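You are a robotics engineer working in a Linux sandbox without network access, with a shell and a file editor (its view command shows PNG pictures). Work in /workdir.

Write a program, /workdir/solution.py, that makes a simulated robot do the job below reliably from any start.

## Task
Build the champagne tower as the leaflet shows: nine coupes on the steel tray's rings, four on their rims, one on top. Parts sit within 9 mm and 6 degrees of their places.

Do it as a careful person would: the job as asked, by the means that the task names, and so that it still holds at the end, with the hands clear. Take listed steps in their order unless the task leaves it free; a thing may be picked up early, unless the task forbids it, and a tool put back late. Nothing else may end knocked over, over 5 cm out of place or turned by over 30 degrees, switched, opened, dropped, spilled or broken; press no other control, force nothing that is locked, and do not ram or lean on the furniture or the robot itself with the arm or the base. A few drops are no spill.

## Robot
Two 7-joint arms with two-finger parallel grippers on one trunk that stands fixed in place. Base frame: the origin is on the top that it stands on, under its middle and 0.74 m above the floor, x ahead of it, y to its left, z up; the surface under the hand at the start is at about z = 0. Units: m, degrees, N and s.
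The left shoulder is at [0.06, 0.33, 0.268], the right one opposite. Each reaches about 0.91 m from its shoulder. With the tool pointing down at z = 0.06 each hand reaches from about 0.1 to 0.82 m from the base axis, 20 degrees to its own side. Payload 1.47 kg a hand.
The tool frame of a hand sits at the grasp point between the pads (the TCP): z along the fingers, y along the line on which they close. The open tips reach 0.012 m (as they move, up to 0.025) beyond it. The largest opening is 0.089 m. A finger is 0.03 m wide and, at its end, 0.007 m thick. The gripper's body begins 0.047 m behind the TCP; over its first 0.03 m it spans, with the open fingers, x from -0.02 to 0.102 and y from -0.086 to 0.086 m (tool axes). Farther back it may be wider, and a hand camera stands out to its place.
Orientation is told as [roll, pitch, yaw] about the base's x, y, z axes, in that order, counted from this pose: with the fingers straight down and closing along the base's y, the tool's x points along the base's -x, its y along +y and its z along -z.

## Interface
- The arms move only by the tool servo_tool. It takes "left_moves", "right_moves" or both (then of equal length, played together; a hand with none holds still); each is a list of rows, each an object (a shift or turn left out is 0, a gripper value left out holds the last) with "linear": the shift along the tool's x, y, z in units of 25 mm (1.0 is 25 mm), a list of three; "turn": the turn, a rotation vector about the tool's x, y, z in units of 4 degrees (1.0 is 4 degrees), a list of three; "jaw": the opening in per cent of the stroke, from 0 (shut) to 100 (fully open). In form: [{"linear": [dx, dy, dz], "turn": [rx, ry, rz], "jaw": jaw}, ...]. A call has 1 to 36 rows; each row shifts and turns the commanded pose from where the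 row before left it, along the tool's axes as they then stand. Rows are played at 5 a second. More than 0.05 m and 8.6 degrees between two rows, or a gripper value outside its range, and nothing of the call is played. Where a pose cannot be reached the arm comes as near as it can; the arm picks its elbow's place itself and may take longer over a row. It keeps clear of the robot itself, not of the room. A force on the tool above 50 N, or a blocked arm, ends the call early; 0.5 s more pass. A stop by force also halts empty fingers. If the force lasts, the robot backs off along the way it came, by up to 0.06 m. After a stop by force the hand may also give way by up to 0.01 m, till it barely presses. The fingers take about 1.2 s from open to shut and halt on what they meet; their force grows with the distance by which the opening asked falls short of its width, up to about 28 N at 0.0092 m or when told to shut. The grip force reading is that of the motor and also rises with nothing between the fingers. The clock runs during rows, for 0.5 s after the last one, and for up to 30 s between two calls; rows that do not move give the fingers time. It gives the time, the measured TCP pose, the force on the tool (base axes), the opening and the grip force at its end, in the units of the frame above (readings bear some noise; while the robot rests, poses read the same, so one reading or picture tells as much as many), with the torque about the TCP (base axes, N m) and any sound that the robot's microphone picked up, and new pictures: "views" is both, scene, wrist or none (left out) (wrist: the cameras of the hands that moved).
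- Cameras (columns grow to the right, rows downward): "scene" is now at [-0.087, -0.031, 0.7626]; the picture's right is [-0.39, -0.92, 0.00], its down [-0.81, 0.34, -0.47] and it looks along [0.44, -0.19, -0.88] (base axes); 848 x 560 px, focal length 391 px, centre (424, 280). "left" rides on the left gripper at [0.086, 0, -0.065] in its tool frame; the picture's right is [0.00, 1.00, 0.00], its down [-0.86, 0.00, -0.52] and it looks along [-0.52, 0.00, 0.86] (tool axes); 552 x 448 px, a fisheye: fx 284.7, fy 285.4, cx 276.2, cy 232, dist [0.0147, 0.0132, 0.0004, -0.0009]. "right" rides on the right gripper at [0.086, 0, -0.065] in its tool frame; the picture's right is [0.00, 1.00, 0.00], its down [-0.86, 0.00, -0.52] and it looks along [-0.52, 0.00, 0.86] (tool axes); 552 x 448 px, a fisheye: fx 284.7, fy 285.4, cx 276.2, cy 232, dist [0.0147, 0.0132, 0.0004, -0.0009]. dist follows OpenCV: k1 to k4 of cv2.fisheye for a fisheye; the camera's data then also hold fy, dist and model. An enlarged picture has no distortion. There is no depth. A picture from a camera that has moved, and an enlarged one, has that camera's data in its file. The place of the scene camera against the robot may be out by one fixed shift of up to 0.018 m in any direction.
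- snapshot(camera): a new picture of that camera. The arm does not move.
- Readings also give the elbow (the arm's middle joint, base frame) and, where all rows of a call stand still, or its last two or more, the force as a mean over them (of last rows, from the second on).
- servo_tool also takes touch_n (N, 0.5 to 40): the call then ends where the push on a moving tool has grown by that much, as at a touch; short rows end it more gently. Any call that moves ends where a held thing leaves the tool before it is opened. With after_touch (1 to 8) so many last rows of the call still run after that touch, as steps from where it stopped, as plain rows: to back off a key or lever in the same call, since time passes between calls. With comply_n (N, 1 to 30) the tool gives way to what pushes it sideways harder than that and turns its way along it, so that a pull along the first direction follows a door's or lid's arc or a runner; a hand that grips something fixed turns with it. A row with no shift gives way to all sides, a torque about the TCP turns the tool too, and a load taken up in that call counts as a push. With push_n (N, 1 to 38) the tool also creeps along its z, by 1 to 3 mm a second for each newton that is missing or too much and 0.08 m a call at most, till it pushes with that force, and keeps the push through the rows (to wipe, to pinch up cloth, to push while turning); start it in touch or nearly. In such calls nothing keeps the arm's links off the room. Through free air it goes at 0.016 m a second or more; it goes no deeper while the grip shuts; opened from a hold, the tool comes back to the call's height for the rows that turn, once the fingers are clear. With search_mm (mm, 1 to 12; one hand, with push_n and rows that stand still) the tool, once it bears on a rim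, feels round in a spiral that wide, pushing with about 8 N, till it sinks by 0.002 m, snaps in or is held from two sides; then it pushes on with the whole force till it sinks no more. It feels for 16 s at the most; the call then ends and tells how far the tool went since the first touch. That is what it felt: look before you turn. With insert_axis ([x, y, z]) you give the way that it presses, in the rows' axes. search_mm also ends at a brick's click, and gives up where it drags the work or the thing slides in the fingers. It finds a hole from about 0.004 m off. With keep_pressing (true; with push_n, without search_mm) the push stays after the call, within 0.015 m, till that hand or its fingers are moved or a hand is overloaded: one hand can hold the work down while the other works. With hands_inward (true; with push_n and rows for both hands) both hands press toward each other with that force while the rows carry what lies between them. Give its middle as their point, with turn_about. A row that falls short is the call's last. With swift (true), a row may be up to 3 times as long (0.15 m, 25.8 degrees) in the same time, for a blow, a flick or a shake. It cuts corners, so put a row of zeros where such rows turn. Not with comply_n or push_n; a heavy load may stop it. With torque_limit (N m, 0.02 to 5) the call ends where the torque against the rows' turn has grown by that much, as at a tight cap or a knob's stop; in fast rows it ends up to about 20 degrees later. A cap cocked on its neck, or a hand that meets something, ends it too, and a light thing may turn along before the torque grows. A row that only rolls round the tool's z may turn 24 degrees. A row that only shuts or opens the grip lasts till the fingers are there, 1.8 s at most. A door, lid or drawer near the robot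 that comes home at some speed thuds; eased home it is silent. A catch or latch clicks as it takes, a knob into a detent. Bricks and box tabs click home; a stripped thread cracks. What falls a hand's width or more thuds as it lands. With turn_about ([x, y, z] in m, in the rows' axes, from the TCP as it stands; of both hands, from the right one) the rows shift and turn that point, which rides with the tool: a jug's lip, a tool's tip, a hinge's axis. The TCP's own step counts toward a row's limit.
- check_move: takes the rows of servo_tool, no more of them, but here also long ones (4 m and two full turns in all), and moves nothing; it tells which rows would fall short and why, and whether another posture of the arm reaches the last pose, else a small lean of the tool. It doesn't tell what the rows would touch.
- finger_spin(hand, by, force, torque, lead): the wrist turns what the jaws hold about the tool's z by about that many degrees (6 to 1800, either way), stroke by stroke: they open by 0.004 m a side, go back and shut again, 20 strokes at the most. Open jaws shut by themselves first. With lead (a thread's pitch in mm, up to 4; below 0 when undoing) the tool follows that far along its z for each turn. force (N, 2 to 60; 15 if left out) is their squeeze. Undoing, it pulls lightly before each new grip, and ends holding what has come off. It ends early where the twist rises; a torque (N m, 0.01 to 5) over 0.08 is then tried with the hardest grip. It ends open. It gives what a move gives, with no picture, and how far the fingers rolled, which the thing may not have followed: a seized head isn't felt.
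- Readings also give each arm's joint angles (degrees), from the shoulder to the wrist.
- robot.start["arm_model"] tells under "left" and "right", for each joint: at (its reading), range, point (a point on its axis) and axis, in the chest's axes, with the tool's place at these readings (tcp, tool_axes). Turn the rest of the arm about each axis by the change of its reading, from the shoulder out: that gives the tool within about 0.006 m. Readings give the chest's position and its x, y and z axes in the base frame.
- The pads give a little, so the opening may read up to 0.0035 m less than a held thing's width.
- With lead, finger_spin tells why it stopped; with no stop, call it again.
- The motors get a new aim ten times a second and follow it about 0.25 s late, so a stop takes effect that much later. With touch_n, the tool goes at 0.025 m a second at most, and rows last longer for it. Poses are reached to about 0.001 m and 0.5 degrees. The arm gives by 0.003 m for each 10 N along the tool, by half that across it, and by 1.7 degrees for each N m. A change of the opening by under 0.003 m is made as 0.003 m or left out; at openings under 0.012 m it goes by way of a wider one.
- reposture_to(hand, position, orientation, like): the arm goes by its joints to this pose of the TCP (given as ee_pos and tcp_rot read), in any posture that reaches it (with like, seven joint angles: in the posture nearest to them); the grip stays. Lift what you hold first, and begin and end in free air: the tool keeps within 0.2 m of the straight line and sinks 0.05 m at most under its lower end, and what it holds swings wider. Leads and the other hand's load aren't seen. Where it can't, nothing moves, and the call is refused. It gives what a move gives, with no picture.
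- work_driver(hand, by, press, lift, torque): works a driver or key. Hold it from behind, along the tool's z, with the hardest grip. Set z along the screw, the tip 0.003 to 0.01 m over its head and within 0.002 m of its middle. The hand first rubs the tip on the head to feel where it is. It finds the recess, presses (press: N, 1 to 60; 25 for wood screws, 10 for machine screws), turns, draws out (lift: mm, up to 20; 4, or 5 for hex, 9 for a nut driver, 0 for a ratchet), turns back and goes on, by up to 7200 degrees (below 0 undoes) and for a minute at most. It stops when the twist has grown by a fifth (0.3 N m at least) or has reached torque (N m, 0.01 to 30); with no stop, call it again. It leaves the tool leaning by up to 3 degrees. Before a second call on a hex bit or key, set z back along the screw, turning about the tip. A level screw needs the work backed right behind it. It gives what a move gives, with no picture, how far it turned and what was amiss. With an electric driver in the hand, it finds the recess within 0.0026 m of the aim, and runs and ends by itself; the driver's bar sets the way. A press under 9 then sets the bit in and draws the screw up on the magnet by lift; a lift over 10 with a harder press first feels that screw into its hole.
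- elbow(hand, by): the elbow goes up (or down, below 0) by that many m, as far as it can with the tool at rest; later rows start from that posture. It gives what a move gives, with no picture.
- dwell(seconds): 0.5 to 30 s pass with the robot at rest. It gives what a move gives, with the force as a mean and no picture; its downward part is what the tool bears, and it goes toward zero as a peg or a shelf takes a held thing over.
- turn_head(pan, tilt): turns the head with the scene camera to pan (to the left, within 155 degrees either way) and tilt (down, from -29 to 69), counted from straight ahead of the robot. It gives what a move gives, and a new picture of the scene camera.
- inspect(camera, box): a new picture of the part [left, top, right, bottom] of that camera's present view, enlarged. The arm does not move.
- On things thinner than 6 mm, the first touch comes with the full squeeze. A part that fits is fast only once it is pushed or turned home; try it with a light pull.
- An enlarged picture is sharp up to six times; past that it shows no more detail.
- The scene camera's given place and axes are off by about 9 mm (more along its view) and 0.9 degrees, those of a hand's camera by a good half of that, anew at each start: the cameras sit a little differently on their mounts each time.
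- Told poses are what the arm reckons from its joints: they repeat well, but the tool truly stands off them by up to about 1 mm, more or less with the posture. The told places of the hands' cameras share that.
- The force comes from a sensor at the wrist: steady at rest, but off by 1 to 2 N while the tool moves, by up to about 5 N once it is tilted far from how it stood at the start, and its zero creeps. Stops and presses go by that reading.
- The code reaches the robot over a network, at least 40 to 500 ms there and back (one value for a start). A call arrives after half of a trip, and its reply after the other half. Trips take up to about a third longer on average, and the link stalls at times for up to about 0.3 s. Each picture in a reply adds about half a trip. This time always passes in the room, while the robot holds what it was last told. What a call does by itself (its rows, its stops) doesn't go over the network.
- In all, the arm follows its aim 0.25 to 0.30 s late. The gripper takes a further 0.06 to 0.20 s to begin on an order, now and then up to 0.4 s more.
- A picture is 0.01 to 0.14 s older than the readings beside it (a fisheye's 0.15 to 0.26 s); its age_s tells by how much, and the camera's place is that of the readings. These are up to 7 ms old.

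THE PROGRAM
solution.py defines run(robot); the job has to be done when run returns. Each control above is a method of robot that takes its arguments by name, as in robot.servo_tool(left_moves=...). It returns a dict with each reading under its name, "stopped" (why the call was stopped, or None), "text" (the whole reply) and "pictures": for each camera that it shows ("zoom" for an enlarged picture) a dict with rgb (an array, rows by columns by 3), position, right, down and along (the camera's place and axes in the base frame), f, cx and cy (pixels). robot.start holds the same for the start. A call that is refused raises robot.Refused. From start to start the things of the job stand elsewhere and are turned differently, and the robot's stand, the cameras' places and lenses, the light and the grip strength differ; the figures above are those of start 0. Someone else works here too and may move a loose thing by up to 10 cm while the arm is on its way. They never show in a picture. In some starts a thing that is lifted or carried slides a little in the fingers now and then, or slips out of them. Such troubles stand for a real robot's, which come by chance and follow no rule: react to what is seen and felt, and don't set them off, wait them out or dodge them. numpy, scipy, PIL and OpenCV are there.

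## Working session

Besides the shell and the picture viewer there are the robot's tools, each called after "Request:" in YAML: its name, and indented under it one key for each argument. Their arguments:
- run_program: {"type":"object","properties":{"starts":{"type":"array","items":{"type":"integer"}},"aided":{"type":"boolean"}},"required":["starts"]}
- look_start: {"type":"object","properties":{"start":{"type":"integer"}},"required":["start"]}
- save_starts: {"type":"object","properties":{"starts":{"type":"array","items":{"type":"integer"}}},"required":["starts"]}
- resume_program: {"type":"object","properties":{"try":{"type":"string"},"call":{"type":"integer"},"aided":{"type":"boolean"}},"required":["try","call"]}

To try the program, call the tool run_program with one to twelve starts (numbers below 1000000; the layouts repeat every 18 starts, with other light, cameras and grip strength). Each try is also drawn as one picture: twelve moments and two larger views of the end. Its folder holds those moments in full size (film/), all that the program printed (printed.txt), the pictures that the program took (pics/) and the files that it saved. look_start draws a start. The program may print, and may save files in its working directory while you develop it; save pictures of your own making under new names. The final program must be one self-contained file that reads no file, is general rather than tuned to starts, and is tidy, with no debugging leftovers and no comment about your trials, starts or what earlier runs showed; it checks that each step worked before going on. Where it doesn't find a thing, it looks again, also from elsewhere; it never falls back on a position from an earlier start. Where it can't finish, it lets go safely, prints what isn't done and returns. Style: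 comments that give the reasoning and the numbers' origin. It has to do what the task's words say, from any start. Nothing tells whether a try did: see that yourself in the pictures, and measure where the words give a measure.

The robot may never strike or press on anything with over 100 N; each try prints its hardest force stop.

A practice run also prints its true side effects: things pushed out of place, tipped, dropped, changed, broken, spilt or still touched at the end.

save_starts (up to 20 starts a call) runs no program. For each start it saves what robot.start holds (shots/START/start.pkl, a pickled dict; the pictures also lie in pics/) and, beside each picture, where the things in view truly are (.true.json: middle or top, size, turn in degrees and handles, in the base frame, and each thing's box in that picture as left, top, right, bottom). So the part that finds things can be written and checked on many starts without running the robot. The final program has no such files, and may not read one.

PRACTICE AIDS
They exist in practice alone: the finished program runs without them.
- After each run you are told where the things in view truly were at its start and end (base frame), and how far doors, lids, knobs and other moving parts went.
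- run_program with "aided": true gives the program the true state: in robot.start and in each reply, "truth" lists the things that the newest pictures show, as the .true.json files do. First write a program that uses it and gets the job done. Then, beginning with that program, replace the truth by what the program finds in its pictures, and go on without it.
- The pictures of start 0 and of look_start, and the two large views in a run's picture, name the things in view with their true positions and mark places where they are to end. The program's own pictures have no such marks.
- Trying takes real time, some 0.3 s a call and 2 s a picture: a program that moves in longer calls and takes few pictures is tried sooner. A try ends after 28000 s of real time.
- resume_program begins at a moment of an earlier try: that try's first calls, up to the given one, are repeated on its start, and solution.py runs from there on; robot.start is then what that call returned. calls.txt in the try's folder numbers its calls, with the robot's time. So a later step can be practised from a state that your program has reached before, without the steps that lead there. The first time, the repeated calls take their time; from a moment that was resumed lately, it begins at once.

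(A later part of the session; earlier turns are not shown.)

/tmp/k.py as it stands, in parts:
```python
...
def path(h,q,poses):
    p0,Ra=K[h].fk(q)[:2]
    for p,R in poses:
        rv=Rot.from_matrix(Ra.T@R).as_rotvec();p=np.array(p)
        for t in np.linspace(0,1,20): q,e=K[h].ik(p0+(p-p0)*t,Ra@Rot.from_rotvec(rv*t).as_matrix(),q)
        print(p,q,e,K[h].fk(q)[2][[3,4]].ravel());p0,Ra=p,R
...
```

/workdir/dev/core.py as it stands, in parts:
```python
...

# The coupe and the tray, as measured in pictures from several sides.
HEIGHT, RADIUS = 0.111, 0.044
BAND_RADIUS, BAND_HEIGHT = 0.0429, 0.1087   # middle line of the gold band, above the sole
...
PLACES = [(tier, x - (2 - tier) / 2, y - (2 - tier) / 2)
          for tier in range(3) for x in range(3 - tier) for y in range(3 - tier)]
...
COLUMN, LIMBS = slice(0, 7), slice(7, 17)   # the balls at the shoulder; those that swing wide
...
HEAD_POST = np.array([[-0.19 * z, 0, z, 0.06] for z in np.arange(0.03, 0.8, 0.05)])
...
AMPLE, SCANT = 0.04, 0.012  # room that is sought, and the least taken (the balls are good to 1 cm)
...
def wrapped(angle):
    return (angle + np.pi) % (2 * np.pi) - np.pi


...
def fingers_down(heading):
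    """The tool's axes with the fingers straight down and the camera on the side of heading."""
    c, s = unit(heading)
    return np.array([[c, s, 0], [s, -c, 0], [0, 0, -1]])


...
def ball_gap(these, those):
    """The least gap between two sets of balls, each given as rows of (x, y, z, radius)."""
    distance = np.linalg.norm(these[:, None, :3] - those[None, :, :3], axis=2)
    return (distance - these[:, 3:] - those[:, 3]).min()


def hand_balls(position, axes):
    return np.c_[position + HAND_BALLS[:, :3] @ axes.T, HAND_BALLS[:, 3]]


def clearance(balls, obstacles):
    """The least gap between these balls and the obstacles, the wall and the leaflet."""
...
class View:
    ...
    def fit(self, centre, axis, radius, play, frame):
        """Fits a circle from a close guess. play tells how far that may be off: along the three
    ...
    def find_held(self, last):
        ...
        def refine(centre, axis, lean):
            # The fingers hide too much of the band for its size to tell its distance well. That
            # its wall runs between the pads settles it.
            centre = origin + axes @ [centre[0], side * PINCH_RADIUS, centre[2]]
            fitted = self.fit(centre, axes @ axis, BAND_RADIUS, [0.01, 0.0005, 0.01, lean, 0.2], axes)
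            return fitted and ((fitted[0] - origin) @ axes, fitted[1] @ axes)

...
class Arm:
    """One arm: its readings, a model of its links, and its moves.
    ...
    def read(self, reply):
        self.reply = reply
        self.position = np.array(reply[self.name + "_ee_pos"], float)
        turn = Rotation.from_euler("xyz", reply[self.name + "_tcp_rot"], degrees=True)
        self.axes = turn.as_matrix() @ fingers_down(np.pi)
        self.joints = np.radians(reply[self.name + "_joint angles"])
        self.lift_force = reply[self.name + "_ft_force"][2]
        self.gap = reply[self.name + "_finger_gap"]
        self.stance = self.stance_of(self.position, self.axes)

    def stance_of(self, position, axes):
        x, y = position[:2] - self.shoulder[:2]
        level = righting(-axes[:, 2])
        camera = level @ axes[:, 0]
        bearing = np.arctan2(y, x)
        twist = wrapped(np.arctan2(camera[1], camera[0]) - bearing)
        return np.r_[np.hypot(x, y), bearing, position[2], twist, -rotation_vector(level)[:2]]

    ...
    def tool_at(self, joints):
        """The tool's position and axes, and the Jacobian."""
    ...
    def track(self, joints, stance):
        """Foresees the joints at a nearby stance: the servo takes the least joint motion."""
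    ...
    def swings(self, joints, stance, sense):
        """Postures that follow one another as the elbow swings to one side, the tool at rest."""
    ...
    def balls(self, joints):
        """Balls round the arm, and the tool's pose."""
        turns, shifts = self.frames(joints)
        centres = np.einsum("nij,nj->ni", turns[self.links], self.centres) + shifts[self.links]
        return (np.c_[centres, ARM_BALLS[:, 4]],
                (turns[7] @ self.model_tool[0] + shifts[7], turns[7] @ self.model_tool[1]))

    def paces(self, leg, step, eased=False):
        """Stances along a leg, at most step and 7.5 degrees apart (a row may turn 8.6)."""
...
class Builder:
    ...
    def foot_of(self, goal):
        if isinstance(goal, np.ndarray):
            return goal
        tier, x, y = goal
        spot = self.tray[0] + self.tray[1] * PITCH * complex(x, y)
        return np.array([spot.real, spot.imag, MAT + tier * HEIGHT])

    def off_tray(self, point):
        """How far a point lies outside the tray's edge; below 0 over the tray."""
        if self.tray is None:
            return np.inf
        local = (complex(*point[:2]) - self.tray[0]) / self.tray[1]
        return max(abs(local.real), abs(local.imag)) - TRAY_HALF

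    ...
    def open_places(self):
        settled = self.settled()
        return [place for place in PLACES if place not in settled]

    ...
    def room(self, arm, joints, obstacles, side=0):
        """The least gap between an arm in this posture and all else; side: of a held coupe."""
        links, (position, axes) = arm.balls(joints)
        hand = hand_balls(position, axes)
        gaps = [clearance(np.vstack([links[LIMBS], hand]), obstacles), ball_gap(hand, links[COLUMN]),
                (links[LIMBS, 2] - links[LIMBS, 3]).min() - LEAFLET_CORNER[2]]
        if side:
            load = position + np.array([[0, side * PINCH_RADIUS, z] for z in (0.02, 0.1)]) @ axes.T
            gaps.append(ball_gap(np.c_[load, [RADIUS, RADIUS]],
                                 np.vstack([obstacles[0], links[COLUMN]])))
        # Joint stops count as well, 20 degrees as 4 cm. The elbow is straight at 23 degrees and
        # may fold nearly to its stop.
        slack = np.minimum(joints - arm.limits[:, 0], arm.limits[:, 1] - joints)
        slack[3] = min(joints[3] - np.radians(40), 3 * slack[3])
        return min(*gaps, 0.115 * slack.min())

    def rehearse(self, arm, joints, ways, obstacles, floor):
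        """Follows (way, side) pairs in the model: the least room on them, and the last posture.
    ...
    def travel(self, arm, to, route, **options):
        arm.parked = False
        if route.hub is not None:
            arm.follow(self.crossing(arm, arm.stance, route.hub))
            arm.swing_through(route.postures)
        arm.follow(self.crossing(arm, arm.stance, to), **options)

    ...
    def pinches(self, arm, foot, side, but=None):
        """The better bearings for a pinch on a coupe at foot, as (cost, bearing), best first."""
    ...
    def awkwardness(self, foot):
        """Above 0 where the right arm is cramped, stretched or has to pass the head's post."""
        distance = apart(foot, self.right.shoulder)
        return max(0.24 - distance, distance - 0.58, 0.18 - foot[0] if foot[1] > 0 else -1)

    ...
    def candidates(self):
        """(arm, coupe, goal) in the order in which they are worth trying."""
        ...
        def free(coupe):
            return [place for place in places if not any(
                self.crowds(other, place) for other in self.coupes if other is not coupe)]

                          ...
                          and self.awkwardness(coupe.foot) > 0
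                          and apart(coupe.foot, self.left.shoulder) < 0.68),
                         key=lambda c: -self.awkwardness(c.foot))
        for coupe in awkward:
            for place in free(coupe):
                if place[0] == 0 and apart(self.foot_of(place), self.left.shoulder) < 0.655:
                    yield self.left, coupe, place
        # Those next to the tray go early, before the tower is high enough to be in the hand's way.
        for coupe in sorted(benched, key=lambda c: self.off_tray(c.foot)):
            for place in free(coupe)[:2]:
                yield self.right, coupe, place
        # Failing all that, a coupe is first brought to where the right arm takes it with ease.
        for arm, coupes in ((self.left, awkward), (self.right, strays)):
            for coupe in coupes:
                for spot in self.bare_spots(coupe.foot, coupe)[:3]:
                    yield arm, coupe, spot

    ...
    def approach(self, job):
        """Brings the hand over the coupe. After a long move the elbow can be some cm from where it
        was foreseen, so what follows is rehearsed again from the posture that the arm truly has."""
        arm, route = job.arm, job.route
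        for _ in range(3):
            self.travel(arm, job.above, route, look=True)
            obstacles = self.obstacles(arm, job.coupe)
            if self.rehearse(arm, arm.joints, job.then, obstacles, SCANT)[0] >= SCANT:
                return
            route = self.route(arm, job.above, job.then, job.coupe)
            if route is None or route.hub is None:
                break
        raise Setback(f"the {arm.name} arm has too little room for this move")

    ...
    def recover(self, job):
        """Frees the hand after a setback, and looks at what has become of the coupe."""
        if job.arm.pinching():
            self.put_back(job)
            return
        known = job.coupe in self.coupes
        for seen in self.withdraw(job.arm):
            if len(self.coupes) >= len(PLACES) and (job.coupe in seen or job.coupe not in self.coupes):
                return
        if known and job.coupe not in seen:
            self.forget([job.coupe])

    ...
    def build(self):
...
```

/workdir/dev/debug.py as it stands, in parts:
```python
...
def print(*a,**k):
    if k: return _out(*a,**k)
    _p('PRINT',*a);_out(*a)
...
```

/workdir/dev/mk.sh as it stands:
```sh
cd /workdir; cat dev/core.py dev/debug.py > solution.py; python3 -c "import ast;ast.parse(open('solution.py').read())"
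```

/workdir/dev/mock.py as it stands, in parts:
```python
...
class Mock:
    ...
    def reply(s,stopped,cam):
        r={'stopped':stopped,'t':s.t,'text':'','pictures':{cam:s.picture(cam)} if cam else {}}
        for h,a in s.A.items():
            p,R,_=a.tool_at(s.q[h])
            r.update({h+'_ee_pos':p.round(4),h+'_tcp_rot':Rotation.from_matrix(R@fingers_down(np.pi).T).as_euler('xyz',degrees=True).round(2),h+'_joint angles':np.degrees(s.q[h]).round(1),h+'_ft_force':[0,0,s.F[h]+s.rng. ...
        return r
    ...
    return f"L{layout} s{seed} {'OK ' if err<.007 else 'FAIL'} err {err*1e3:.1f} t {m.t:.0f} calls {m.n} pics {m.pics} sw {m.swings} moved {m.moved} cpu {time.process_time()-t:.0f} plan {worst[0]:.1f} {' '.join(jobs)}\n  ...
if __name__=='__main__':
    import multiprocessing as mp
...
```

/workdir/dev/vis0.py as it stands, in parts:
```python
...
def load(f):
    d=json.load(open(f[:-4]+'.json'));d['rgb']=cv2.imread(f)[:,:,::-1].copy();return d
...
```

```bash
cd /workdir; cat > /tmp/post.py <<'E'
import pickle,numpy as np,os,sys
for s in sorted(map(int,os.listdir('/workdir/shots'))):
    if len(sys.argv)>1 and s<int(sys.argv[1]): continue
    st=pickle.load(open(f'/workdir/shots/{s}/start.pkl','rb'))
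    print(s,s%18,*[f"{np.round(st[h+'_ee_pos'],2).tolist()} {round(st[h+'_tcp_rot'][2])} {[round(x) for x in st[h+'_joint angles']]}" for h in ('left','right')])
E
python3 /tmp/post.py
```

```text
0 0 [0.46, -0.0, 0.28] 0 [32, 9, 8, 98, -1, 73, -140] [0.07, -0.73, 0.3] 0 [-88, -15, -1, 121, 0, 74, 92]
1 1 [0.39, -0.05, 0.29] 0 [45, 5, 5, 102, 0, 74, -130] [0.07, -0.73, 0.26] 0 [-88, -14, 0, 127, 0, 67, 91]
2 2 [0.39, -0.05, 0.3] 0 [45, 5, 4, 100, 0, 76, -130] [0.07, -0.73, 0.29] 0 [-88, -15, -1, 122, 0, 73, 91]
3 3 [0.46, -0.08, 0.24] 0 [40, 19, 6, 91, -2, 70, -133] [0.07, -0.73, 0.24] 0 [-86, -14, -2, 129, -1, 65, 92]
4 4 [0.46, -0.01, 0.32] 0 [31, 10, 10, 90, -2, 80, -138] [0.07, -0.73, 0.34] 0 [-88, -15, -1, 114, 0, 81, 91]
5 5 [0.46, -0.03, 0.31] 0 [40, 12, 2, 88, 0, 80, -138] [0.07, -0.73, 0.28] 0 [-88, -15, -1, 123, 0, 72, 92]
6 6 [0.39, -0.06, 0.3] 0 [45, 6, 6, 98, -1, 76, -129] [0.07, -0.73, 0.34] 0 [-79, -15, -8, 114, -2, 81, 93]
7 7 [0.46, -0.06, 0.24] 0 [34, 17, 12, 94, -4, 69, -133] [0.07, -0.73, 0.24] 0 [-85, -13, -3, 129, -1, 64, 92]
8 8 [0.39, -0.07, 0.31] 0 [45, 7, 6, 95, -1, 78, -129] [0.07, -0.73, 0.3] 0 [-80, -15, -8, 121, -2, 74, 93]
9 9 [0.39, -0.05, 0.29] 0 [44, 5, 6, 101, 0, 74, -130] [0.07, -0.73, 0.31] 0 [-80, -15, -8, 120, -2, 75, 93]
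10 10 [0.49, -0.06, 0.21] 0 [39, 23, 4, 90, -2, 68, -136] [0.07, -0.73, 0.26] 0 [-88, -14, 0, 126, 0, 68, 91]
11 11 [0.39, -0.06, 0.28] 0 [45, 6, 5, 100, -1, 74, -130] [0.07, -0.73, 0.34] 0 [-88, -15, -1, 114, 0, 81, 91]
12 12 [0.46, -0.03, 0.29] 0 [39, 12, 3, 92, -1, 76, -138] [0.07, -0.73, 0.34] 0 [-87, -15, -2, 115, 0, 80, 92]
13 13 [0.46, -0.03, 0.21] 0 [26, 15, 18, 101, -5, 64, -134] [0.07, -0.73, 0.31] 0 [-88, -15, 0, 119, 0, 76, 91]
14 14 [0.46, -0.0, 0.32] 0 [27, 9, 14, 91, -2, 81, -139] [0.07, -0.73, 0.32] 0 [-85, -15, -3, 117, -1, 78, 92]
15 15 [0.46, -0.06, 0.27] 0 [41, 16, 4, 90, -1, 74, -135] [0.35, -0.53, 0.31] 0 [-53, -26, 16, 127, 7, 78, 140]
16 16 [0.46, -0.04, 0.21] 0 [35, 16, 9, 100, -3, 65, -135] [0.07, -0.73, 0.27] 0 [-87, -14, -2, 125, -1, 69, 92]
17 17 [0.52, -0.0, 0.28] 0 [18, 19, 22, 86, -7, 77, -140] [0.07, -0.73, 0.34] 0 [-87, -15, -2, 114, 0, 81, 92]
28 10 [0.46, -0.01, 0.24] 0 [24, 11, 17, 102, -4, 67, -138] [0.35, -0.37, 0.33] 0 [57, -55, -38, 130, -31, 97, -151]
33 15 [0.51, -0.03, 0.26] 0 [26, 20, 15, 87, -5, 74, -138] [0.07, -0.73, 0.32] 0 [-85, -15, -3, 117, -1, 78, 92]
37 1 [0.39, -0.07, 0.3] 0 [45, 7, 6, 97, -1, 77, -129] [0.07, -0.73, 0.27] 0 [-85, -15, -4, 126, -1, 69, 92]
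38 2 [0.39, -0.03, 0.32] 0 [43, 2, 4, 100, 0, 78, -132] [0.07, -0.73, 0.28] 0 [-80, -15, -8, 124, -2, 71, 93]
39 3 [0.46, -0.03, 0.3] 0 [31, 12, 12, 90, -2, 78, -137] [0.07, -0.73, 0.34] 0 [-85, -15, -3, 114, -1, 81, 92]
40 4 [0.46, -0.0, 0.29] 0 [30, 9, 11, 96, -2, 75, -139] [0.07, -0.73, 0.34] 0 [-85, -15, -3, 114, -1, 81, 92]
41 5 [0.46, -0.01, 0.26] 0 [28, 11, 14, 99, -3, 71, -138] [0.07, -0.73, 0.28] 0 [-88, -15, -1, 123, 0, 72, 91]
42 6 [0.46, -0.07, 0.24] 0 [35, 18, 12, 92, -4, 70, -132] [0.07, -0.73, 0.34] 0 [-88, -15, -1, 114, 0, 81, 91]
43 7 [0.46, -0.07, 0.26] 0 [41, 18, 6, 88, -2, 74, -133] [0.07, -0.73, 0.23] 0 [-84, -13, -4, 130, -1, 63, 92]
44 8 [0.46, -0.01, 0.32] 0 [25, 10, 17, 90, -3, 80, -137] [0.07, -0.73, 0.3] 0 [-87, -15, -1, 121, 0, 74, 91]
46 10 [0.46, -0.02, 0.24] 0 [29, 12, 13, 100, -3, 68, -136] [0.07, -0.73, 0.29] 0 [-88, -15, -1, 122, 0, 73, 91]
51 15 [0.46, -0.01, 0.32] 0 [25, 10, 17, 89, -3, 81, -138] [0.07, -0.73, 0.32] 0 [-87, -15, -2, 117, 0, 78, 92]
64 10 [0.38, -0.07, 0.32] 0 [46, 8, 6, 93, -1, 80, -128] [0.07, -0.73, 0.33] 0 [-88, -15, -1, 116, 0, 79, 91]
69 15 [0.39, -0.05, 0.33] 0 [44, 4, 6, 96, 0, 80, -131] [0.07, -0.73, 0.34] 0 [-88, -15, -1, 114, 0, 81, 91]
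82 10 [0.46, -0.03, 0.21] 0 [8, 18, 39, 101, -12, 65, -130] [0.07, -0.73, 0.29] 0 [-88, -15, -1, 122, 0, 73, 92]
87 15 [0.39, -0.05, 0.32] 0 [45, 4, 4, 97, 0, 79, -131] [0.07, -0.73, 0.3] 0 [-80, -15, -8, 121, -2, 74, 93]
100 10 [0.46, -0.01, 0.31] 0 [31, 10, 11, 92, -2, 79, -139] [0.07, -0.73, 0.34] 0 [-85, -15, -3, 114, -1, 81, 92]
118 10 [0.46, -0.0, 0.34] 0 [27, 9, 14, 88, -2, 83, -139] [0.07, -0.73, 0.32] 0 [-89, -15, 0, 118, 0, 77, 91]
136 10 [0.46, -0.05, 0.21] 0 [35, 17, 10, 98, -3, 65, -134] [0.07, -0.73, 0.27] 0 [-85, -15, -4, 126, -1, 69, 92]
154 10 [0.46, -0.03, 0.34] 0 [35, 13, 8, 82, -2, 85, -137] [0.07, -0.73, 0.32] 0 [-80, -16, -8, 118, -2, 78, 93]
```

```bash
cd /workdir; cat > /tmp/stats.py <<'E'
import sys,pickle,glob,re;sys.path.insert(0,'/workdir/dev')
import numpy as np
from core import *
np.set_printoptions(precision=1,suppress=True,linewidth=200)
class R: start=pickle.load(open('/workdir/shots/0/start.pkl','rb'))
for d in sorted(glob.glob(f'/workdir/runs/{sys.argv[1]}_*')):
    rec=pickle.load(open(d+'/rec.pkl','rb'))
    A={h:Arm(R,h) for h in('left','right')}
    out=[];F=0
    for n,name,h,r,p in rec:
        if h+'_joint angles' not in r: continue
        q=np.radians(r[h+'_joint angles']);b=A[h].balls(q)[0]
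        out.append(((b[:,0]-b[:,3]).min().round(3),n));F=max(F,np.linalg.norm(r[h+'_ft_force']))
    G=[]
    for l in open(d+'/dbg.txt'):
        if 'GRIP' in l and 'true' in l:
            a=[np.array(x.split(),float) for x in re.findall(r'\[([^\]]*)\]',l)]
            G.append(np.r_[a[0][[0,2]],a[1],a[3],float(re.search(r'tilt (\S+)',l)[1])])
    G=np.array(G or [[0]*8])
    print(d[-7:],'wall',[(float(a),b) for a,b in sorted(out)[:2]],f'F {F:.1f}','grip absmax',abs(G).max(0),'stops',[(n,str(r['stopped'])[:40]) for n,_,_,r,_ in rec if r.get('stopped')])
E
python3 /tmp/stats.py 010; for s in 22 34 35; do grep -B5 -A3 "no longer" runs/010_start$s/dbg.txt | cut -c1-125; echo; done
```

```text
start19 wall [(-0.162, 93), (-0.162, 94)] F 2.9 grip absmax [ 2.6 12.3  1.1  0.1  1.3  2.6  1.2  1. ] stops []
start20 wall [(-0.164, 67), (-0.163, 63)] F 2.6 grip absmax [ 2.  12.3  1.3  0.1  2.1  1.2  1.4  1. ] stops []
start22 wall [(-0.159, 131), (-0.158, 71)] F 3.0 grip absmax [ 2.4 12.7  1.4  0.1  2.1  2.5  1.5  1. ] stops []
start23 wall [(-0.162, 60), (-0.162, 65)] F 2.6 grip absmax [ 2.7 23.8  2.4  0.1  1.5  1.6  1.5  1. ] stops [(185, 'stopped in row 11 (right hand): the forc')]
start25 wall [(-0.162, 63), (-0.162, 85)] F 2.7 grip absmax [ 2.6 12.7  1.   0.1  1.8  1.6  1.   1. ] stops []
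start26 wall [(-0.158, 49), (-0.152, 50)] F 2.7 grip absmax [ 1.6 13.   1.8  0.1  1.9  3.   1.7  1. ] stops []
start27 wall [(-0.165, 85), (-0.164, 91)] F 2.6 grip absmax [ 2.1 12.8  0.7  0.1  1.7  1.4  1.5  1. ] stops []
start28 wall [(-0.103, 1), (-0.026, 3)] F 0.5 grip absmax [0 0 0 0 0 0 0 0] stops []
start30 wall [(-0.153, 79), (-0.152, 101)] F 3.4 grip absmax [ 2.4 12.7  1.4  0.1  2.3  1.5  1.3  1. ] stops []
start31 wall [(-0.165, 99), (-0.16, 98)] F 3.5 grip absmax [ 2.8 13.7  1.1  0.1  2.2  2.9  1.7  1. ] stops []
start34 wall [(-0.158, 72), (-0.157, 55)] F 2.9 grip absmax [ 1.9 13.9  1.2  0.1  1.6  1.5  1.8  1. ] stops []
start35 wall [(-0.161, 105), (-0.16, 75)] F 2.9 grip absmax [ 3.3 13.8  1.2  0.1  2.2  3.4  2.2  1. ] stops []
PLAN right [0.3337 0.0767 0.    ] (1, 0.5, -0.5) 0.1s (1, 150, 75, False, 0)
#169 545.0 w2003 servo r n=16 [0.2983, 0.0972, 0.2599] [0.2, -0.2, -120.0] F [-0.7, 0.0, 0.2] gap 0.0192 [70, 3, -10, 108, 0,
  LOOK seen 1 known 14 (array([0.3332, 0.0754, 0.    ]), 'true err [ 1.2 -1.6  0.5] tilt 0') 0.1s
#170 547.4 w2011 servo r n=8 [0.2981, 0.0962, 0.1504] [-0.4, 0.2, -120.0] F [-1.0, -0.1, 0.5] gap 0.0192 [69, 9, -8, 120, 2, 
  LOOK seen 1 known 14 (array([0.2547, 0.0958, 0.    ]), 'true err [ 0.7 -1.2  0.5] tilt 0') 0.1s
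PRINT Setback: a coupe is no longer where it was seen
#171 550.2 w2020 servo r n=10 [0.2975, 0.0961, 0.2601] [0.2, -0.1, -120.0] F [-0.9, 0.3, 0.2] gap 0.0192 [68, 2, -7, 109, 0, 
  LOOK seen 1 known 14 (array([ 0.2549,  0.0965, -0.    ]), 'true err [ 0.9 -0.5  0.5] tilt 0') 0.1s
PLAN right [ 0.2549  0.0965 -0.    ] (1, 0.5, -0.5) 0.1s (1, 165, 75, False, 0)

#76 265.5 w899 servo r n=11 [0.5097, -0.3059, 0.264] [0.0, -0.1, -120.0] F [-0.5, -0.2, 0.2] gap 0.0192 [76, -14, -67, 116, -
#77 268.7 w909 servo r n=12 [0.473, -0.1035, 0.259] [0.2, 0.3, -149.7] F [-0.5, -0.6, 0.1] gap 0.0192 [80, -2, -51, 113, -2, 
  LOOK seen 4 known 14 (array([ 0.4532, -0.069 ,  0.    ]), 'true err [-0.8 -1.   0.5] tilt 0') 0.3s
#78 271.4 w920 servo r n=8 [0.4738, -0.104, 0.1505] [0.1, -0.1, -150.3] F [-0.6, -0.4, 0.2] gap 0.0192 [82, 10, -55, 123, 10,
  LOOK seen 1 known 14 (array([ 0.4362, -0.0953,  0.    ]), 'true err [-0.8 -1.3  0.5] tilt 0') 0.3s
PRINT Setback: a coupe is no longer where it was seen
#79 274.6 w929 servo r n=10 [0.4735, -0.1041, 0.2597] [0.1, -0.1, -150.3] F [-0.6, -0.5, 0.1] gap 0.0196 [84, -1, -55, 112, -
  LOOK seen 4 known 14 (array([ 0.4361, -0.094 ,  0.    ]), 'true err [-0.9  0.   0.5] tilt 0') 0.4s
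PLAN right [ 0.4361 -0.094   0.    ] (0, 0.0, 0.0) 0.1s (-1, 300, 330, False, 0)

PLAN left [0.1618 0.0523 0.    ] (0, 0.0, 1.0) 0.1s (1, 330, 90, False, 0)
#36 140.6 w469 servo l n=21 [0.1978, 0.0318, 0.2601] [0.2, 0.0, 60.1] F [-0.3, 0.1, 0.0] gap 0.02 [30, -34, 29, 138, 16, 73, 
  LOOK seen 6 known 14 (array([0.1624, 0.0523, 0.    ]), 'true err [-0.6  0.3  0.5] tilt 0') 0.3s
#37 143.6 w480 servo l n=8 [0.1974, 0.0325, 0.1497] [-0.3, -0.1, 59.7] F [0.0, 0.0, -0.1] gap 0.02 [29, -26, 36, 152, 19, 52,
  LOOK seen 1 known 13 (array([ 0.3097, -0.0548,  0.    ]), 'true err [-1.3  0.2  0.5] tilt 0') 0.1s
PRINT Setback: a coupe is no longer where it was seen
#38 146.8 w491 servo l n=10 [0.197, 0.0318, 0.26] [-0.3, -0.1, 59.7] F [-0.1, 0.2, -0.2] gap 0.02 [30, -34, 29, 138, 16, 73, 
  LOOK seen 6 known 14 (array([0.2154, 0.088 , 0.    ]), 'true err [-0.6  1.   0.5] tilt 0') 0.3s
PLAN left [0.4527 0.1164 0.    ] (0, 0.0, 1.0) 0.1s (1, 60, 90, False, 0)
```

```bash
cd /workdir; grep -B14 -A12 "^#185 " runs/010_start23/dbg.txt | cut -c1-230; grep -h GRIP runs/00[89]*/dbg.txt runs/010*/dbg.txt | awk -F'[][]' '{split($2,a," "); if (a[3]>14.5) print}' | cut -c1-130
```

```text
  LOOK seen 10 known 14 (array([ 0.4262, -0.3008,  0.0035]), 'true err [ 0.2 -0.8  0. ] tilt 0') 1.0s
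PLAN right [0.4559 0.091  0.    ] (1, 0.5, 0.5) 0.1s (1, 195, 105, False, 0)
#179 581.8 w2130 servo r n=23 [0.4169, 0.0808, 0.2602] [0.1, 0.2, -75.2] F [-0.9, 0.1, -0.1] gap 0.0199 [72, 15, -27, 95, 7, 72, -61] PIC
  LOOK seen 1 known 14 (array([0.4555, 0.0907, 0.    ]), 'true err [ 0.5 -0.3  0.5] tilt 0') 0.1s
#180 584.2 w2138 servo r n=8 [0.4165, 0.0797, 0.1506] [0.0, 0.2, -74.7] F [-0.9, 0.2, -0.3] gap 0.0199 [70, 20, -24, 107, 10, 56, -63] PIC
  LOOK seen 1 known 14 (array([0.4556, 0.0907, 0.    ]), 'true err [ 0.6 -0.3  0.5] tilt 0') 0.1s
#181 587.4 w2145 servo r n=12 [0.4159, 0.0805, 0.1201] [-0.1, -0.4, -75.1] F [-0.8, 0.0, 0.1] gap 0.0199 [72, 23, -25, 108, 12, 52, -64] 
#182 590.6 w2159 servo r n=10 [0.4162, 0.0807, 0.1319] [-0.2, -0.4, -75.1] F [-0.7, 0.1, -2.0] gap 0.006 [72, 22, -25, 107, 11, 54, -63] PIC
  GRIP [ 0.6 40.9 10.1] [-0.1  0. ] foot [0.4553 0.0911 0.013 ] true err [0.4 0.4 1.5] tilt 0 0.1s
#183 596.2 w2185 servo r n=23 [0.3704, -0.2165, 0.3736] [-0.1, 0.1, -164.9] F [-0.7, 0.1, -1.6] gap 0.0056 [57, -32, -26, 119, -13, 90, 19] PIC
  GRIP [ 0.2 40.7 19.4] [-0.1 -0. ] foot [ 0.3816 -0.2555  0.2454] true err [ 0.4 -1.6 -0.1] tilt 1 0.6s
  DRIFT [-1.5 -0.8  0. ]
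#184 603.2 w2215 servo r n=27 [0.3703, -0.2162, 0.2731] [-0.1, 0.1, -164.9] F [-0.5, 0.2, -1.4] gap 0.0056 [55, -34, -28, 136, -16, 75, 20] PIC
  GRIP [ 0.4 40.7 19.8] [-0.2 -0. ] foot [ 0.3818 -0.255   0.1445] true err [ 0.6 -1.2  0. ] tilt 1 0.5s
#185 606.6 w2232 servo r n=13 [0.3706, -0.2167, 0.248] [0.2, -0.2, -164.9] F [-0.8, 0.0, -1.4] gap 0.0053 [54, -32, -29, 139, -16, 71, 20]  stopped in row 11 (right hand): the force on the tool changed by as much as was asked; the
#186 609.0 w2244 servo r n=9 [0.3704, -0.2168, 0.2634] [0.2, -0.2, -164.9] F [-0.8, 0.0, -1.6] gap 0.0053 [54, -33, -28, 137, -16, 73, 20] PIC
  GRIP [-0.1 40.7 23.8] [0.2 0. ] foot [ 0.3803 -0.2567  0.131 ] true err [ 0.6 -1.5 -0.5] tilt 1 0.5s
#187 612.0 w2256 servo r n=9 [0.3711, -0.216, 0.249] [0.2, -0.2, -165.4] F [-0.7, -0.1, -1.6] gap 0.0053 [54, -32, -28, 139, -16, 71, 20] 
#188 613.3 w2262 servo r n=3 [0.3713, -0.2161, 0.248] [0.2, -0.2, -165.4] F [-0.7, -0.1, -1.3] gap 0.0053 [54, -32, -28, 139, -16, 70, 20] 
#189 614.5 w2270 servo r n=3 [0.3714, -0.2159, 0.2476] [0.2, -0.2, -165.4] F [-1.0, 0.3, -0.8] gap 0.0053 [54, -32, -28, 139, -16, 70, 20] 
#190 615.8 w2282 servo r n=3 [0.3712, -0.2158, 0.2471] [0.3, -0.2, -165.4] F [-1.3, 0.9, 1.4] gap 0.0053 [54, -32, -28, 139, -16, 70, 20] 
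#191 619.0 w2298 servo r n=11 [0.3713, -0.2174, 0.3734] [-0.1, 0.1, -165.4] F [-0.8, -0.1, -0.2] gap 0.0199 [55, -32, -24, 119, -12, 90, 19] PIC
  LOOK seen 9 known 14 (array([ 0.3337, -0.2095,  0.0035]), 'true err [ 0.7 -0.5  0. ] tilt 0') 0.8s
PLAN right [ 0.3239 -0.8094  0.    ] (2, 0.0, 0.0) 0.1s (-1, 165, 330, False, 0)
#192 625.4 w2319 servo r n=24 [0.2855, -0.7983, 0.2587] [0.1, -0.2, 75.1] F [-0.6, 0.1, 0.0] gap 0.0199 [-3, 22, -72, 100, 22, 74, 25] PIC
  LOOK seen 1 known 14 (array([ 0.3236, -0.8088,  0.    ]), 'true err [0.6 0.2 0.5] tilt 0') 0.1s
#193 627.8 w2328 servo r n=8 [0.2844, -0.7985, 0.1491] [-0.1, 0.0, 75.1] F [-0.9, 0.1, 0.0] gap 0.0199 [-8, 29, -64, 111, 31, 59, 19] PIC
  GRIP [ 2.  41.3 15.8] [ 0.4 -0. ] foot [ 0.3806 -0.254   0.2545] true err [ 0.9 -0.9 -0. ] tilt 0 seen 8 0.7s
  GRIP [ 1.9 41.3 15.5] [ 0.4 -0. ] foot [ 0.3823 -0.2512  0.1596] true err [ 0.4 -0.6  0.1] tilt 1 seen 7 0.6s
  GRIP [ 2.1 41.2 16.1] [0.4 0. ] foot [ 0.3828 -0.2535  0.1237] true err [ 0.7 -0.5 -0.8] tilt 0 seen 5 0.4s
  GRIP [ -0.2 -40.   16.3] [0.3 0. ] foot [ 0.244  -0.3923  0.0286] true err [-0.2 -0.3  0.1] tilt 1 0.1s
  GRIP [ 0.4 40.  14.9] [ 0.3 -0.1] foot [ 0.3804 -0.346   0.2529] true err [ 0.3 -0.2  0.4] tilt 0 0.6s
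  GRIP [ 0.3 39.8 14.9] [ 0.4 -0.1] foot [ 0.382  -0.3468  0.145 ] true err [ 0.2 -0.6  0.5] tilt 0 0.4s
  GRIP [-1.2 41.1 15.5] [-0.3  0.1] foot [0.1412 0.1575 0.0077] true err [-1.   0.6 -0.8] tilt 1 0.2s
  GRIP [-1.2 40.7 15.6] [-2.1  0. ] foot [ 0.2461 -0.2094  0.1437] true err [ 0.6 -1.   0.2] tilt 1 0.2s
  GRIP [-1.6 40.6 15.7] [-2.4 -0. ] foot [ 0.2424 -0.2098  0.0337] true err [ 1.2 -0.5  0.2] tilt 1 0.2s
  GRIP [ -2.7 -40.4  20.6] [0.5 0. ] foot [ 0.2439 -0.3011  0.0236] true err [-1.2 -0.9 -0.9] tilt 1 0.2s
  GRIP [ 0.2 40.2 18.3] [-0.3 -0.1] foot [ 0.3818 -0.3475  0.2471] true err [ 0.3 -0.4 -0.4] tilt 1 0.5s
  GRIP [ 0.4 40.3 18.4] [-0.2 -0.1] foot [ 0.3821 -0.346   0.1443] true err [ 0.1 -0.2 -0.2] tilt 1 0.4s
  GRIP [ 0.2 40.7 19.4] [-0.1 -0. ] foot [ 0.3816 -0.2555  0.2454] true err [ 0.4 -1.6 -0.1] tilt 1 0.6s
  GRIP [ 0.4 40.7 19.8] [-0.2 -0. ] foot [ 0.3818 -0.255   0.1445] true err [ 0.6 -1.2  0. ] tilt 1 0.5s
  GRIP [-0.1 40.7 23.8] [0.2 0. ] foot [ 0.3803 -0.2567  0.131 ] true err [ 0.6 -1.5 -0.5] tilt 1 0.5s
```

```bash
cd /workdir; python3 - <<'E'
s=open('dev/core.py').read()
def rep(a,b):
    global s
    assert s.count(a)==1,(s.count(a),a)
    s=s.replace(a,b)
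rep("""        self.stance = self.stance_of(self.position, self.axes)

""","""        self.stance = self.stance_of(self.position, self.axes)
        # Near half a turn only the last joint tells which way round the wrist is wound.
        wrist = self.side * self.joints[6]
        self.stance[3] = wrist + wrapped(self.stance[3] - wrist)

""")
open('dev/core.py','w').write(s)
E
cat > /tmp/st.py <<'E'
import sys;sys.path.insert(0,'/workdir/dev')
from mock import *
import multiprocessing as mp
def f(seed):
    rng=np.random.default_rng(seed);m=Mock(10,seed);m.start=dict(m.start)
    desc=[]
    for h in ('right','left'):
        a=m.A[h]
        for _ in range(1000):
            if h=='right': p=np.array([rng.uniform(.05,.55),rng.uniform(-.75,-.15),rng.uniform(.2,.35)])
            else: p=np.array([rng.uniform(.3,.55),rng.uniform(-.12,.3),rng.uniform(.2,.35)])
            s=a.stance_of(p,fingers_down(np.pi))
            if not .26<s[0]<.6: continue
            if abs(s[3])>2.6 and rng.random()<.5: s[3]-=np.sign(s[3])*2*np.pi
            q=a.joints
            for x in a.paces(np.array([a.stance,s]),.02): q=a.track(q,x)
            q=[q,*a.swings(q,s,rng.choice([-1,1]))][rng.integers(0,9)]
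            if abs(q[6])>np.radians(160) or (q<a.limits[:,0]+.1).any() or (q>a.limits[:,1]-.1).any(): continue
            L,t=a.balls(q)
            if np.linalg.norm(t[0]-p)>.002 or (L[:,0]-L[:,3]).min()<-.175 or (L[LIMBS,2]-L[LIMBS,3]).min()<.25: continue
            if p[0]<.2 and p[1]<-.35 and p[2]<.27: continue
            if ball_gap(L,HEAD_POST)<.02: continue
            if h=='left':
                o=m.A['right'].balls(m.q['right'])
                if ball_gap(np.vstack([L,hand_balls(*t)]),np.vstack([o[0],hand_balls(*o[1])]))<.05: continue
            break
        m.q[h]=q;m.cmd[h]=a.tool_at(q)[:2];desc.append(f'{p.round(2)} {np.degrees(q).round().astype(int)}')
    m.start.update({k:v for k,v in m.reply(None,None).items() if k!='pictures'})
    out=[];core.print=lambda *a:out.append(' '.join(map(str,a)))
    b=Builder(m)
    class Done(Exception): pass
    def nj(): raise Done
    b.next_job=nj
    try: b.build();ok=False
    except Done: ok=len(b.coupes)==14 and b.left.mount is not None
    except Setback as e: ok=False;out.append(str(e))
    bad={k:v for k,v in m.low.items() if v[0]<.004}
    return seed,ok,desc,out[:1],m.notes[:2],bad,m.pics
if __name__=='__main__':
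  with mp.Pool(2) as p:
    n=0
    for r in p.imap(f,eval(sys.argv[1])):
        n+=r[1]
        if not r[1] or r[3] or r[4] or r[5] or r[6]!=10: print(*r,flush=True)
    print(n,'ok')
E
export OMP_NUM_THREADS=1 OPENBLAS_NUM_THREADS=1; time python3 /tmp/st.py "range(60)"; python3 dev/mock.py "[28,15]" "[0]"
```

```text
60 ok
real	5m34.901s
user	10m46.820s
sys	0m15.278s
multiprocessing.pool.RemoteTraceback: 
"""
Traceback (most recent call last):
  File "/workdir/dev/mock.py", line 136, in one
    m=Mock(layout,seed,**kw);out=[];core.print=lambda *a:out.append(f'#{m.n} '+' '.join(map(str,a)))
  File "/workdir/dev/mock.py", line 17, in __init__
    s.leaf=[t for t in T if 'leaflet' in t['name']][0]
           ~~~~~~~~~~~~~~~~~~~~~~~~~~~~~~~~~~~~~~~~^^^
IndexError: list index out of range
"""

The above exception was the direct cause of the following exception:

Traceback (most recent call last):
  File "/workdir/dev/mock.py", line 171, in <module>
    for r in p.imap(one,[(l,sd,kw) for sd in eval(sys.argv[2]) for l in eval(sys.argv[1])]): print(r,flush=True)
             ~~~~~~^^^^^^^^^^^^^^^^^^^^^^^^^^^^^^^^^^^^^^^^^^^^^^^^^^^^^^^^^^^^^^^^^^^^^^^^
IndexError: list index out of range
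```

```bash
cd /workdir; python3 - <<'E'
s=open('dev/core.py').read()
def rep(a,b):
    global s
    assert s.count(a)==1,(s.count(a),a)
    s=s.replace(a,b)
rep("""        arm, route = job.arm, job.route
        for _ in range(3):
            self.travel(arm, job.above, route, look=True)
            obstacles = self.obstacles(arm, job.coupe)
            if self.rehearse(arm, arm.joints, job.then, obstacles, SCANT)[0] >= SCANT:
                return
""","""        arm, route = job.arm, job.route
        least = SCANT - 0.003   # a route that was just good enough need not fail by a hair
        for _ in range(3):
            self.travel(arm, job.above, route, look=True)
            obstacles = self.obstacles(arm, job.coupe)
            if self.rehearse(arm, arm.joints, job.then, obstacles, least)[0] >= least:
                return
""")
rep("""            fitted = self.fit(centre, axes @ axis, BAND_RADIUS, [0.01, 0.0005, 0.01, lean, 0.2], axes)
""","""            play = [0.01, 0.0005, 0.01, lean, 0.2]
            fitted = self.fit(centre, axes @ axis, BAND_RADIUS, play, axes)
""")
rep("""        gaps = [clearance(np.vstack([links[LIMBS], hand]), obstacles), ball_gap(hand, links[COLUMN]),
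""","""        gaps = [clearance(np.vstack([links[LIMBS], hand]), obstacles),
                ball_gap(hand, links[COLUMN]),
""")
rep("""            if len(self.coupes) >= len(PLACES) and (job.coupe in seen or job.coupe not in self.coupes):
                return
""","""            all_known = len(self.coupes) >= len(PLACES)
            if all_known and (job.coupe in seen or job.coupe not in self.coupes):
                return
""")
open('dev/core.py','w').write(s)
m=open('dev/mock.py').read()
m=m.replace("s.leaf=[t for t in T if 'leaflet' in t['name']][0]","s.leaf=([t for t in T if 'leaflet' in t['name']]+[dict(yaw=100,centre=[0,-.62,.133])])[0]")
open('dev/mock.py','w').write(m)
E
awk 'length>100{print FILENAME": "FNR": "length}' dev/core.py; python3 -m pyflakes dev/core.py 2>&1 | head; export OMP_NUM_THREADS=1 OPENBLAS_NUM_THREADS=1; python3 dev/mock.py "[28,15]" "[0]"; time python3 dev/mock.py "range(18)" "[2]" "dict(move=.03,slide=.004,drop=.01)" > /tmp/m2.txt; grep -v "^   robot" /tmp/m2.txt | grep -v "drop$\|left the hand\|no coupe is between\|has slid" | cut -c1-170
```

```text
python3.13: No module named pyflakes
L28 s0 OK  err 0.4 t 618 calls 193 pics 93 sw 23 moved 0 cpu 57 plan 0.9 l0 l0 l0 r0 r0 r0 r0 r0 r0 r1 r1 r1 r1 r2
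   robot:34 wall:18 column:85 leaflet:27 hand-bowl:49 tip-rim:6 -grasp:-0 bowl-bowl:4 foot-bowl:13
L15 s0 OK  err 0.6 t 617 calls 193 pics 92 sw 23 moved 0 cpu 53 plan 0.5 l0 l0 r0 r0 r0 r0 r0 r0 r0 r1 r1 r1 r1 r2
   robot:42 wall:17 column:106 leaflet:34 hand-bowl:49 tip-rim:6 -grasp:-0 bowl-bowl:4 foot-bowl:12
Still running in the background as job /tmp/bash_jobs.1000/81057306fd36 (pid 3694).
```

```bash
tail -n +5 /tmp/bash_jobs.1000/81057306fd36/stdout; awk '/^   robot/{print $1,$2,$3,$4,$5}' /tmp/m2.txt | tr '\n' ';'
```

```text
   robot:42 wall:17 column:106 leaflet:34 hand-bowl:49 tip-rim:6 -grasp:-0 bowl-bowl:4 foot-bowl:12
L0 s2 OK  err 2.1 t 772 calls 246 pics 129 sw 32 moved 18 cpu 67 plan 0.7 l0 l0 l0 l0 r0 r0 r0 r0 r0 r0 r0 r0 l0 r1 r1 r1 r1 r1 r1 r1 r1 r1 r1 r1 r1 r1 r2
   #131 HIT guarded
   #132 short [  7.  36.  74. 129. -46.  51.  36.] [0.1661 0.0944 0.1662]
   #131 Setback: touch
   #132 Setback: the right hand fell short of its aim
L1 s2 OK  err 1.9 t 710 calls 233 pics 115 sw 33 moved 11 cpu 65 plan 0.5 l0 l0 l0 r0 r0 r0 r0 r0 r0 r0 r0 r1 r1 r1 r1 r1 r1 r1 r1 r2 r2 r2
   #217 HIT guarded
   #217 Setback: touch
L2 s2 OK  err 0.5 t 664 calls 213 pics 104 sw 27 moved 7 cpu 67 plan 2.7 l0 l0 l0 r0 r0 r0 r0 r0 r0 r0 r0 r1 r1 r1 r1 r1 r1 r2
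L3 s2 OK  err 1.8 t 743 calls 238 pics 129 sw 26 moved 15 cpu 75 plan 1.9 l0 l0 l0 r0 r0 r0 r0 r0 r0 r0 r0 r0 r0 r0 r0 r1 r1 r1 r1 r1 r1 r1 r1 r1 r1 r1 r2
L4 s2 OK  err 0.4 t 691 calls 222 pics 109 sw 25 moved 6 cpu 64 plan 0.7 l0 l0 l0 l0 r0 r0 r0 r0 r0 r0 r0 r0 r0 r1 r1 r1 r1 r1 r1 r2
   #25 HIT guarded
   #25 Setback: touch
   #137 Setback: another coupe is in the finger's way
L5 s2 OK  err 0.7 t 673 calls 222 pics 99 sw 39 moved 6 cpu 70 plan 2.2 l0 l0 r0 r0 r0 r0 l0 r0 r0 r0 r1 r1 r1 r1 r1 r1 r2
L6 s2 FAIL err 127.8 t 998 calls 313 pics 147 sw 57 moved 15 cpu 140 plan 5.2 l0 l0 r0 r0 r0 r0 r0 r0 r0 r0 r0 r0 r0 r0 r0 r1 r1 r1 r1 r1 r1 - - - - -
   #246 STUCK bench [[0.14, 0.226]] known [[0.14, 0.226]]
   #313 Not done: no coupe at (tier, x, y) [(2, 0.0, 0.0)]
L7 s2 OK  err 0.5 t 733 calls 238 pics 121 sw 31 moved 11 cpu 72 plan 4.9 l0 l0 l0 r0 r0 r0 r0 r0 r0 r0 r0 r0 r0 r0 r0 r1 r1 r1 r1 r1 r1 r1 r1 r2
   #63 HIT guarded
   #142 HIT guarded
   #63 Setback: touch
   #142 Setback: touch
L8 s2 OK  err 0.5 t 674 calls 215 pics 102 sw 27 moved 8 cpu 59 plan 3.7 l0 r0 l0 r0 r0 r0 r0 r0 r0 r0 r0 r0 r1 r1 r1 r1 r1 r2
   #137 HIT guarded
   #137 Setback: touch
L9 s2 OK  err 1.9 t 684 calls 220 pics 109 sw 32 moved 6 cpu 63 plan 3.9 l0 l0 l0 r0 r0 r0 r0 r0 r0 r0 r0 r1 r1 r1 r1 r1 r1 r1 r2
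   #196 HIT guarded
   #196 Setback: touch
L10 s2 OK  err 1.6 t 776 calls 257 pics 129 sw 44 moved 16 cpu 65 plan 1.0 l0 l0 l0 l0 r0 l0 l0 r0 r0 r0 r0 r0 r0 r0 r1 r1 r1 r1 r1 r1 r1 r1 r1 r1 r2 r2
   #209 HIT guarded
   #209 Setback: touch
L11 s2 OK  err 1.2 t 706 calls 229 pics 114 sw 30 moved 10 cpu 57 plan 0.6 l0 l0 l0 r0 r0 r0 r0 r0 r0 r0 r0 r0 r0 r1 r1 r1 r1 r1 r1 r1 r2
L12 s2 OK  err 1.4 t 711 calls 229 pics 116 sw 30 moved 8 cpu 55 plan 0.5 l0 l0 l0 l0 l0 r0 r0 r0 r0 r0 r0 r0 r1 r1 r1 r1 r1 r1 r1 r1 r2
L13 s2 OK  err 1.5 t 825 calls 274 pics 142 sw 41 moved 19 cpu 69 plan 0.7 l0 l0 l0 l0 r0 r0 r0 r0 r0 r0 r0 r0 r0 r0 r0 r0 r1 r1 r1 r1 r1 r1 r1 r1 r1 r1 r1 r1 r1 r2
   #235 HIT guarded
   #235 Setback: touch
L14 s2 OK  err 0.7 t 802 calls 264 pics 128 sw 39 moved 17 cpu 74 plan 3.8 l0 l0 r0 l0 r0 r0 r0 r0 r0 r0 r0 r0 r0 l0 l0 r1 r1 r1 r1 r1 r1 r1 r1 r2 r2
   #26 HIT guarded
   #26 Setback: touch
L15 s2 OK  err 1.3 t 799 calls 258 pics 137 sw 35 moved 17 cpu 126 plan 21.5 l0 l0 l0 r0 r0 r0 r0 r0 r0 r0 r0 r0 - r0 r1 r1 r1 r1 r1 r1 r1 r1 r1 r1 r1 r1 r1 r2
   #133 STUCK bench [[0.189, 0.186], [0.335, 0.1], [0.393, -0.753], [0.202, -0.715], [0.342, -0.598], [0.469, -0.612]] known [[0.335, 0.1], [0.189, 0.187
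   #194 HIT guarded
   #198 HIT guarded
   #207 HIT guarded
   #194 Setback: touch
   #198 Setback: touch
   #207 Setback: touch
L16 s2 OK  err 0.7 t 653 calls 208 pics 102 sw 25 moved 7 cpu 55 plan 0.5 l0 l0 l0 r0 r0 r0 r0 r0 r0 r0 r0 r0 r0 r1 r1 r1 r1 r2
   #136 HIT guarded
   #136 Setback: touch
L17 s2 OK  err 3.4 t 778 calls 255 pics 125 sw 39 moved 11 cpu 63 plan 0.5 l0 l0 l0 l0 r0 r0 r0 r0 r0 r0 r0 r0 r0 r0 r0 r1 r1 r1 r1 r1 lb lb r1 r2 r2 r2
   #72 HIT guarded
   #72 Setback: touch
robot:8 wall:-4 column:58 leaflet:38 hand-bowl:12;robot:26 wall:24 column:91 leaflet:27 hand-bowl:49;robot:30 wall:21 column:94 leaflet:36 hand-bowl:49;robot:27 wall:18 column:92 leaflet:30 hand-bowl:49;robot:30 wall:12 column:45 leaflet:57 hand-bowl:49;robot:3 wall:15 column:83 leaflet:31 hand-bowl:49;robot:17 wall:15 column:87 leaflet:37 hand-bowl:49;robot:27 wall:24 column:92 leaflet:27 hand-bowl:49;robot:-0 wall:22 column:81 leaflet:30 hand-bowl:49;robot:11 wall:24 column:77 leaflet:32 hand-bowl:49;robot:47 wall:33 column:107 leaflet:23 hand-bowl:49;robot:25 wall:23 column:91 leaflet:28 hand-bowl:49;robot:24 wall:15 column:74 leaflet:40 hand-bowl:49;robot:16 wall:14 column:84 leaflet:34 hand-bowl:49;robot:24 wall:13 column:94 leaflet:27 hand-bowl:49;robot:37 wall:21 column:104 leaflet:25 hand-bowl:49;robot:32 wall:11 column:100 leaflet:25 hand-bowl:49;robot:19 wall:10 column:91 leaflet:48 hand-bowl:49;
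```

```bash
cd /workdir; export OMP_NUM_THREADS=1 OPENBLAS_NUM_THREADS=1; cat > /tmp/k.py <<'E'
import sys;sys.path.insert(0,'/workdir/dev')
from mock import *
b,m=pickle.load(open('/tmp/stuck_15_2.pkl','rb'))
a=b.right
print(b.open_places()[:3],np.degrees(a.joints).round(),a.position,a.stance,b.room(a,a.joints,b.obstacles(a)))
for arm,c,g in list(b.candidates())[:7]:
    print(arm.name,c.foot,g,[[(round(x,1),round(np.degrees(y))) for x,y in b.pinches(arm,b.foot_of(g),s,c)] for s in (1,-1)])
E
python3 /tmp/k.py
```

```text
[(0, -1.0, -1.0), (1, -0.5, -0.5), (1, -0.5, 0.5)] [  5. -15.  23. 126.   6.  69.  -5.] [ 0.4066 -0.123   0.2635] [ 0.4036  0.5385  0.2635 -0.0149 -0.     -0.    ] 0.11615245083932389
right [ 0.3426 -0.5985  0.    ] (0, -1.0, -1.0) [[(np.float64(4.8), 300), (np.float64(5.8), 45)], [(np.float64(3.2), 300), (np.float64(3.8), 255), (np.float64(7.2), 45)]]
right [0.335  0.1002 0.    ] (0, -1.0, -1.0) [[(np.float64(4.8), 300), (np.float64(5.8), 45)], [(np.float64(3.2), 300), (np.float64(3.8), 255), (np.float64(7.2), 45)]]
right [ 0.4691 -0.612   0.    ] (0, -1.0, -1.0) [[(np.float64(4.8), 300), (np.float64(5.8), 45)], [(np.float64(3.2), 300), (np.float64(3.8), 255), (np.float64(7.2), 45)]]
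right [0.1888 0.1865 0.    ] (0, -1.0, -1.0) [[(np.float64(4.8), 300), (np.float64(5.8), 45)], [(np.float64(3.2), 300), (np.float64(3.8), 255), (np.float64(7.2), 45)]]
right [ 0.2016 -0.7154  0.    ] (0, -1.0, -1.0) [[(np.float64(4.8), 300), (np.float64(5.8), 45)], [(np.float64(3.2), 300), (np.float64(3.8), 255), (np.float64(7.2), 45)]]
right [ 0.3932 -0.753   0.    ] (0, -1.0, -1.0) [[(np.float64(4.8), 300), (np.float64(5.8), 45)], [(np.float64(3.2), 300), (np.float64(3.8), 255), (np.float64(7.2), 45)]]
```

```bash
cd /workdir; python3 - <<'E'
s=open('dev/core.py').read()
def rep(a,b):
    global s
    assert s.count(a)==1,(s.count(a),a)
    s=s.replace(a,b)
rep("""        for coupe in sorted(benched, key=lambda c: self.off_tray(c.foot)):
            for place in free(coupe)[:2]:
                yield self.right, coupe, place
        # Failing all that, a coupe is first brought to where the right arm takes it with ease.
        for arm, coupes in ((self.left, awkward), (self.right, strays)):
""","""        for place in free(None)[:2]:
            for coupe in sorted(benched, key=lambda c: self.off_tray(c.foot)):
                yield self.right, coupe, place
        # Failing all that, a coupe is first brought to where the right arm takes it with ease.
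        uneasy = [coupe for coupe in benched if self.awkwardness(coupe.foot) > -0.02]
        for arm, coupes in ((self.left, awkward), (self.right, strays + uneasy)):
""")
open('dev/core.py','w').write(s)
E
export OMP_NUM_THREADS=1 OPENBLAS_NUM_THREADS=1; (python3 dev/mock.py "[*range(18),28]" "[3]" > /tmp/m1.txt; python3 dev/mock.py "[15,10,6,13,16,4,0,11]" "[2]" "dict(move=.02,slide=.004,drop=.01)" > /tmp/m2.txt; echo done)
```

```text
Still running in the background as job /tmp/bash_jobs.1000/f5b770d323d4 (pid 3807).
```

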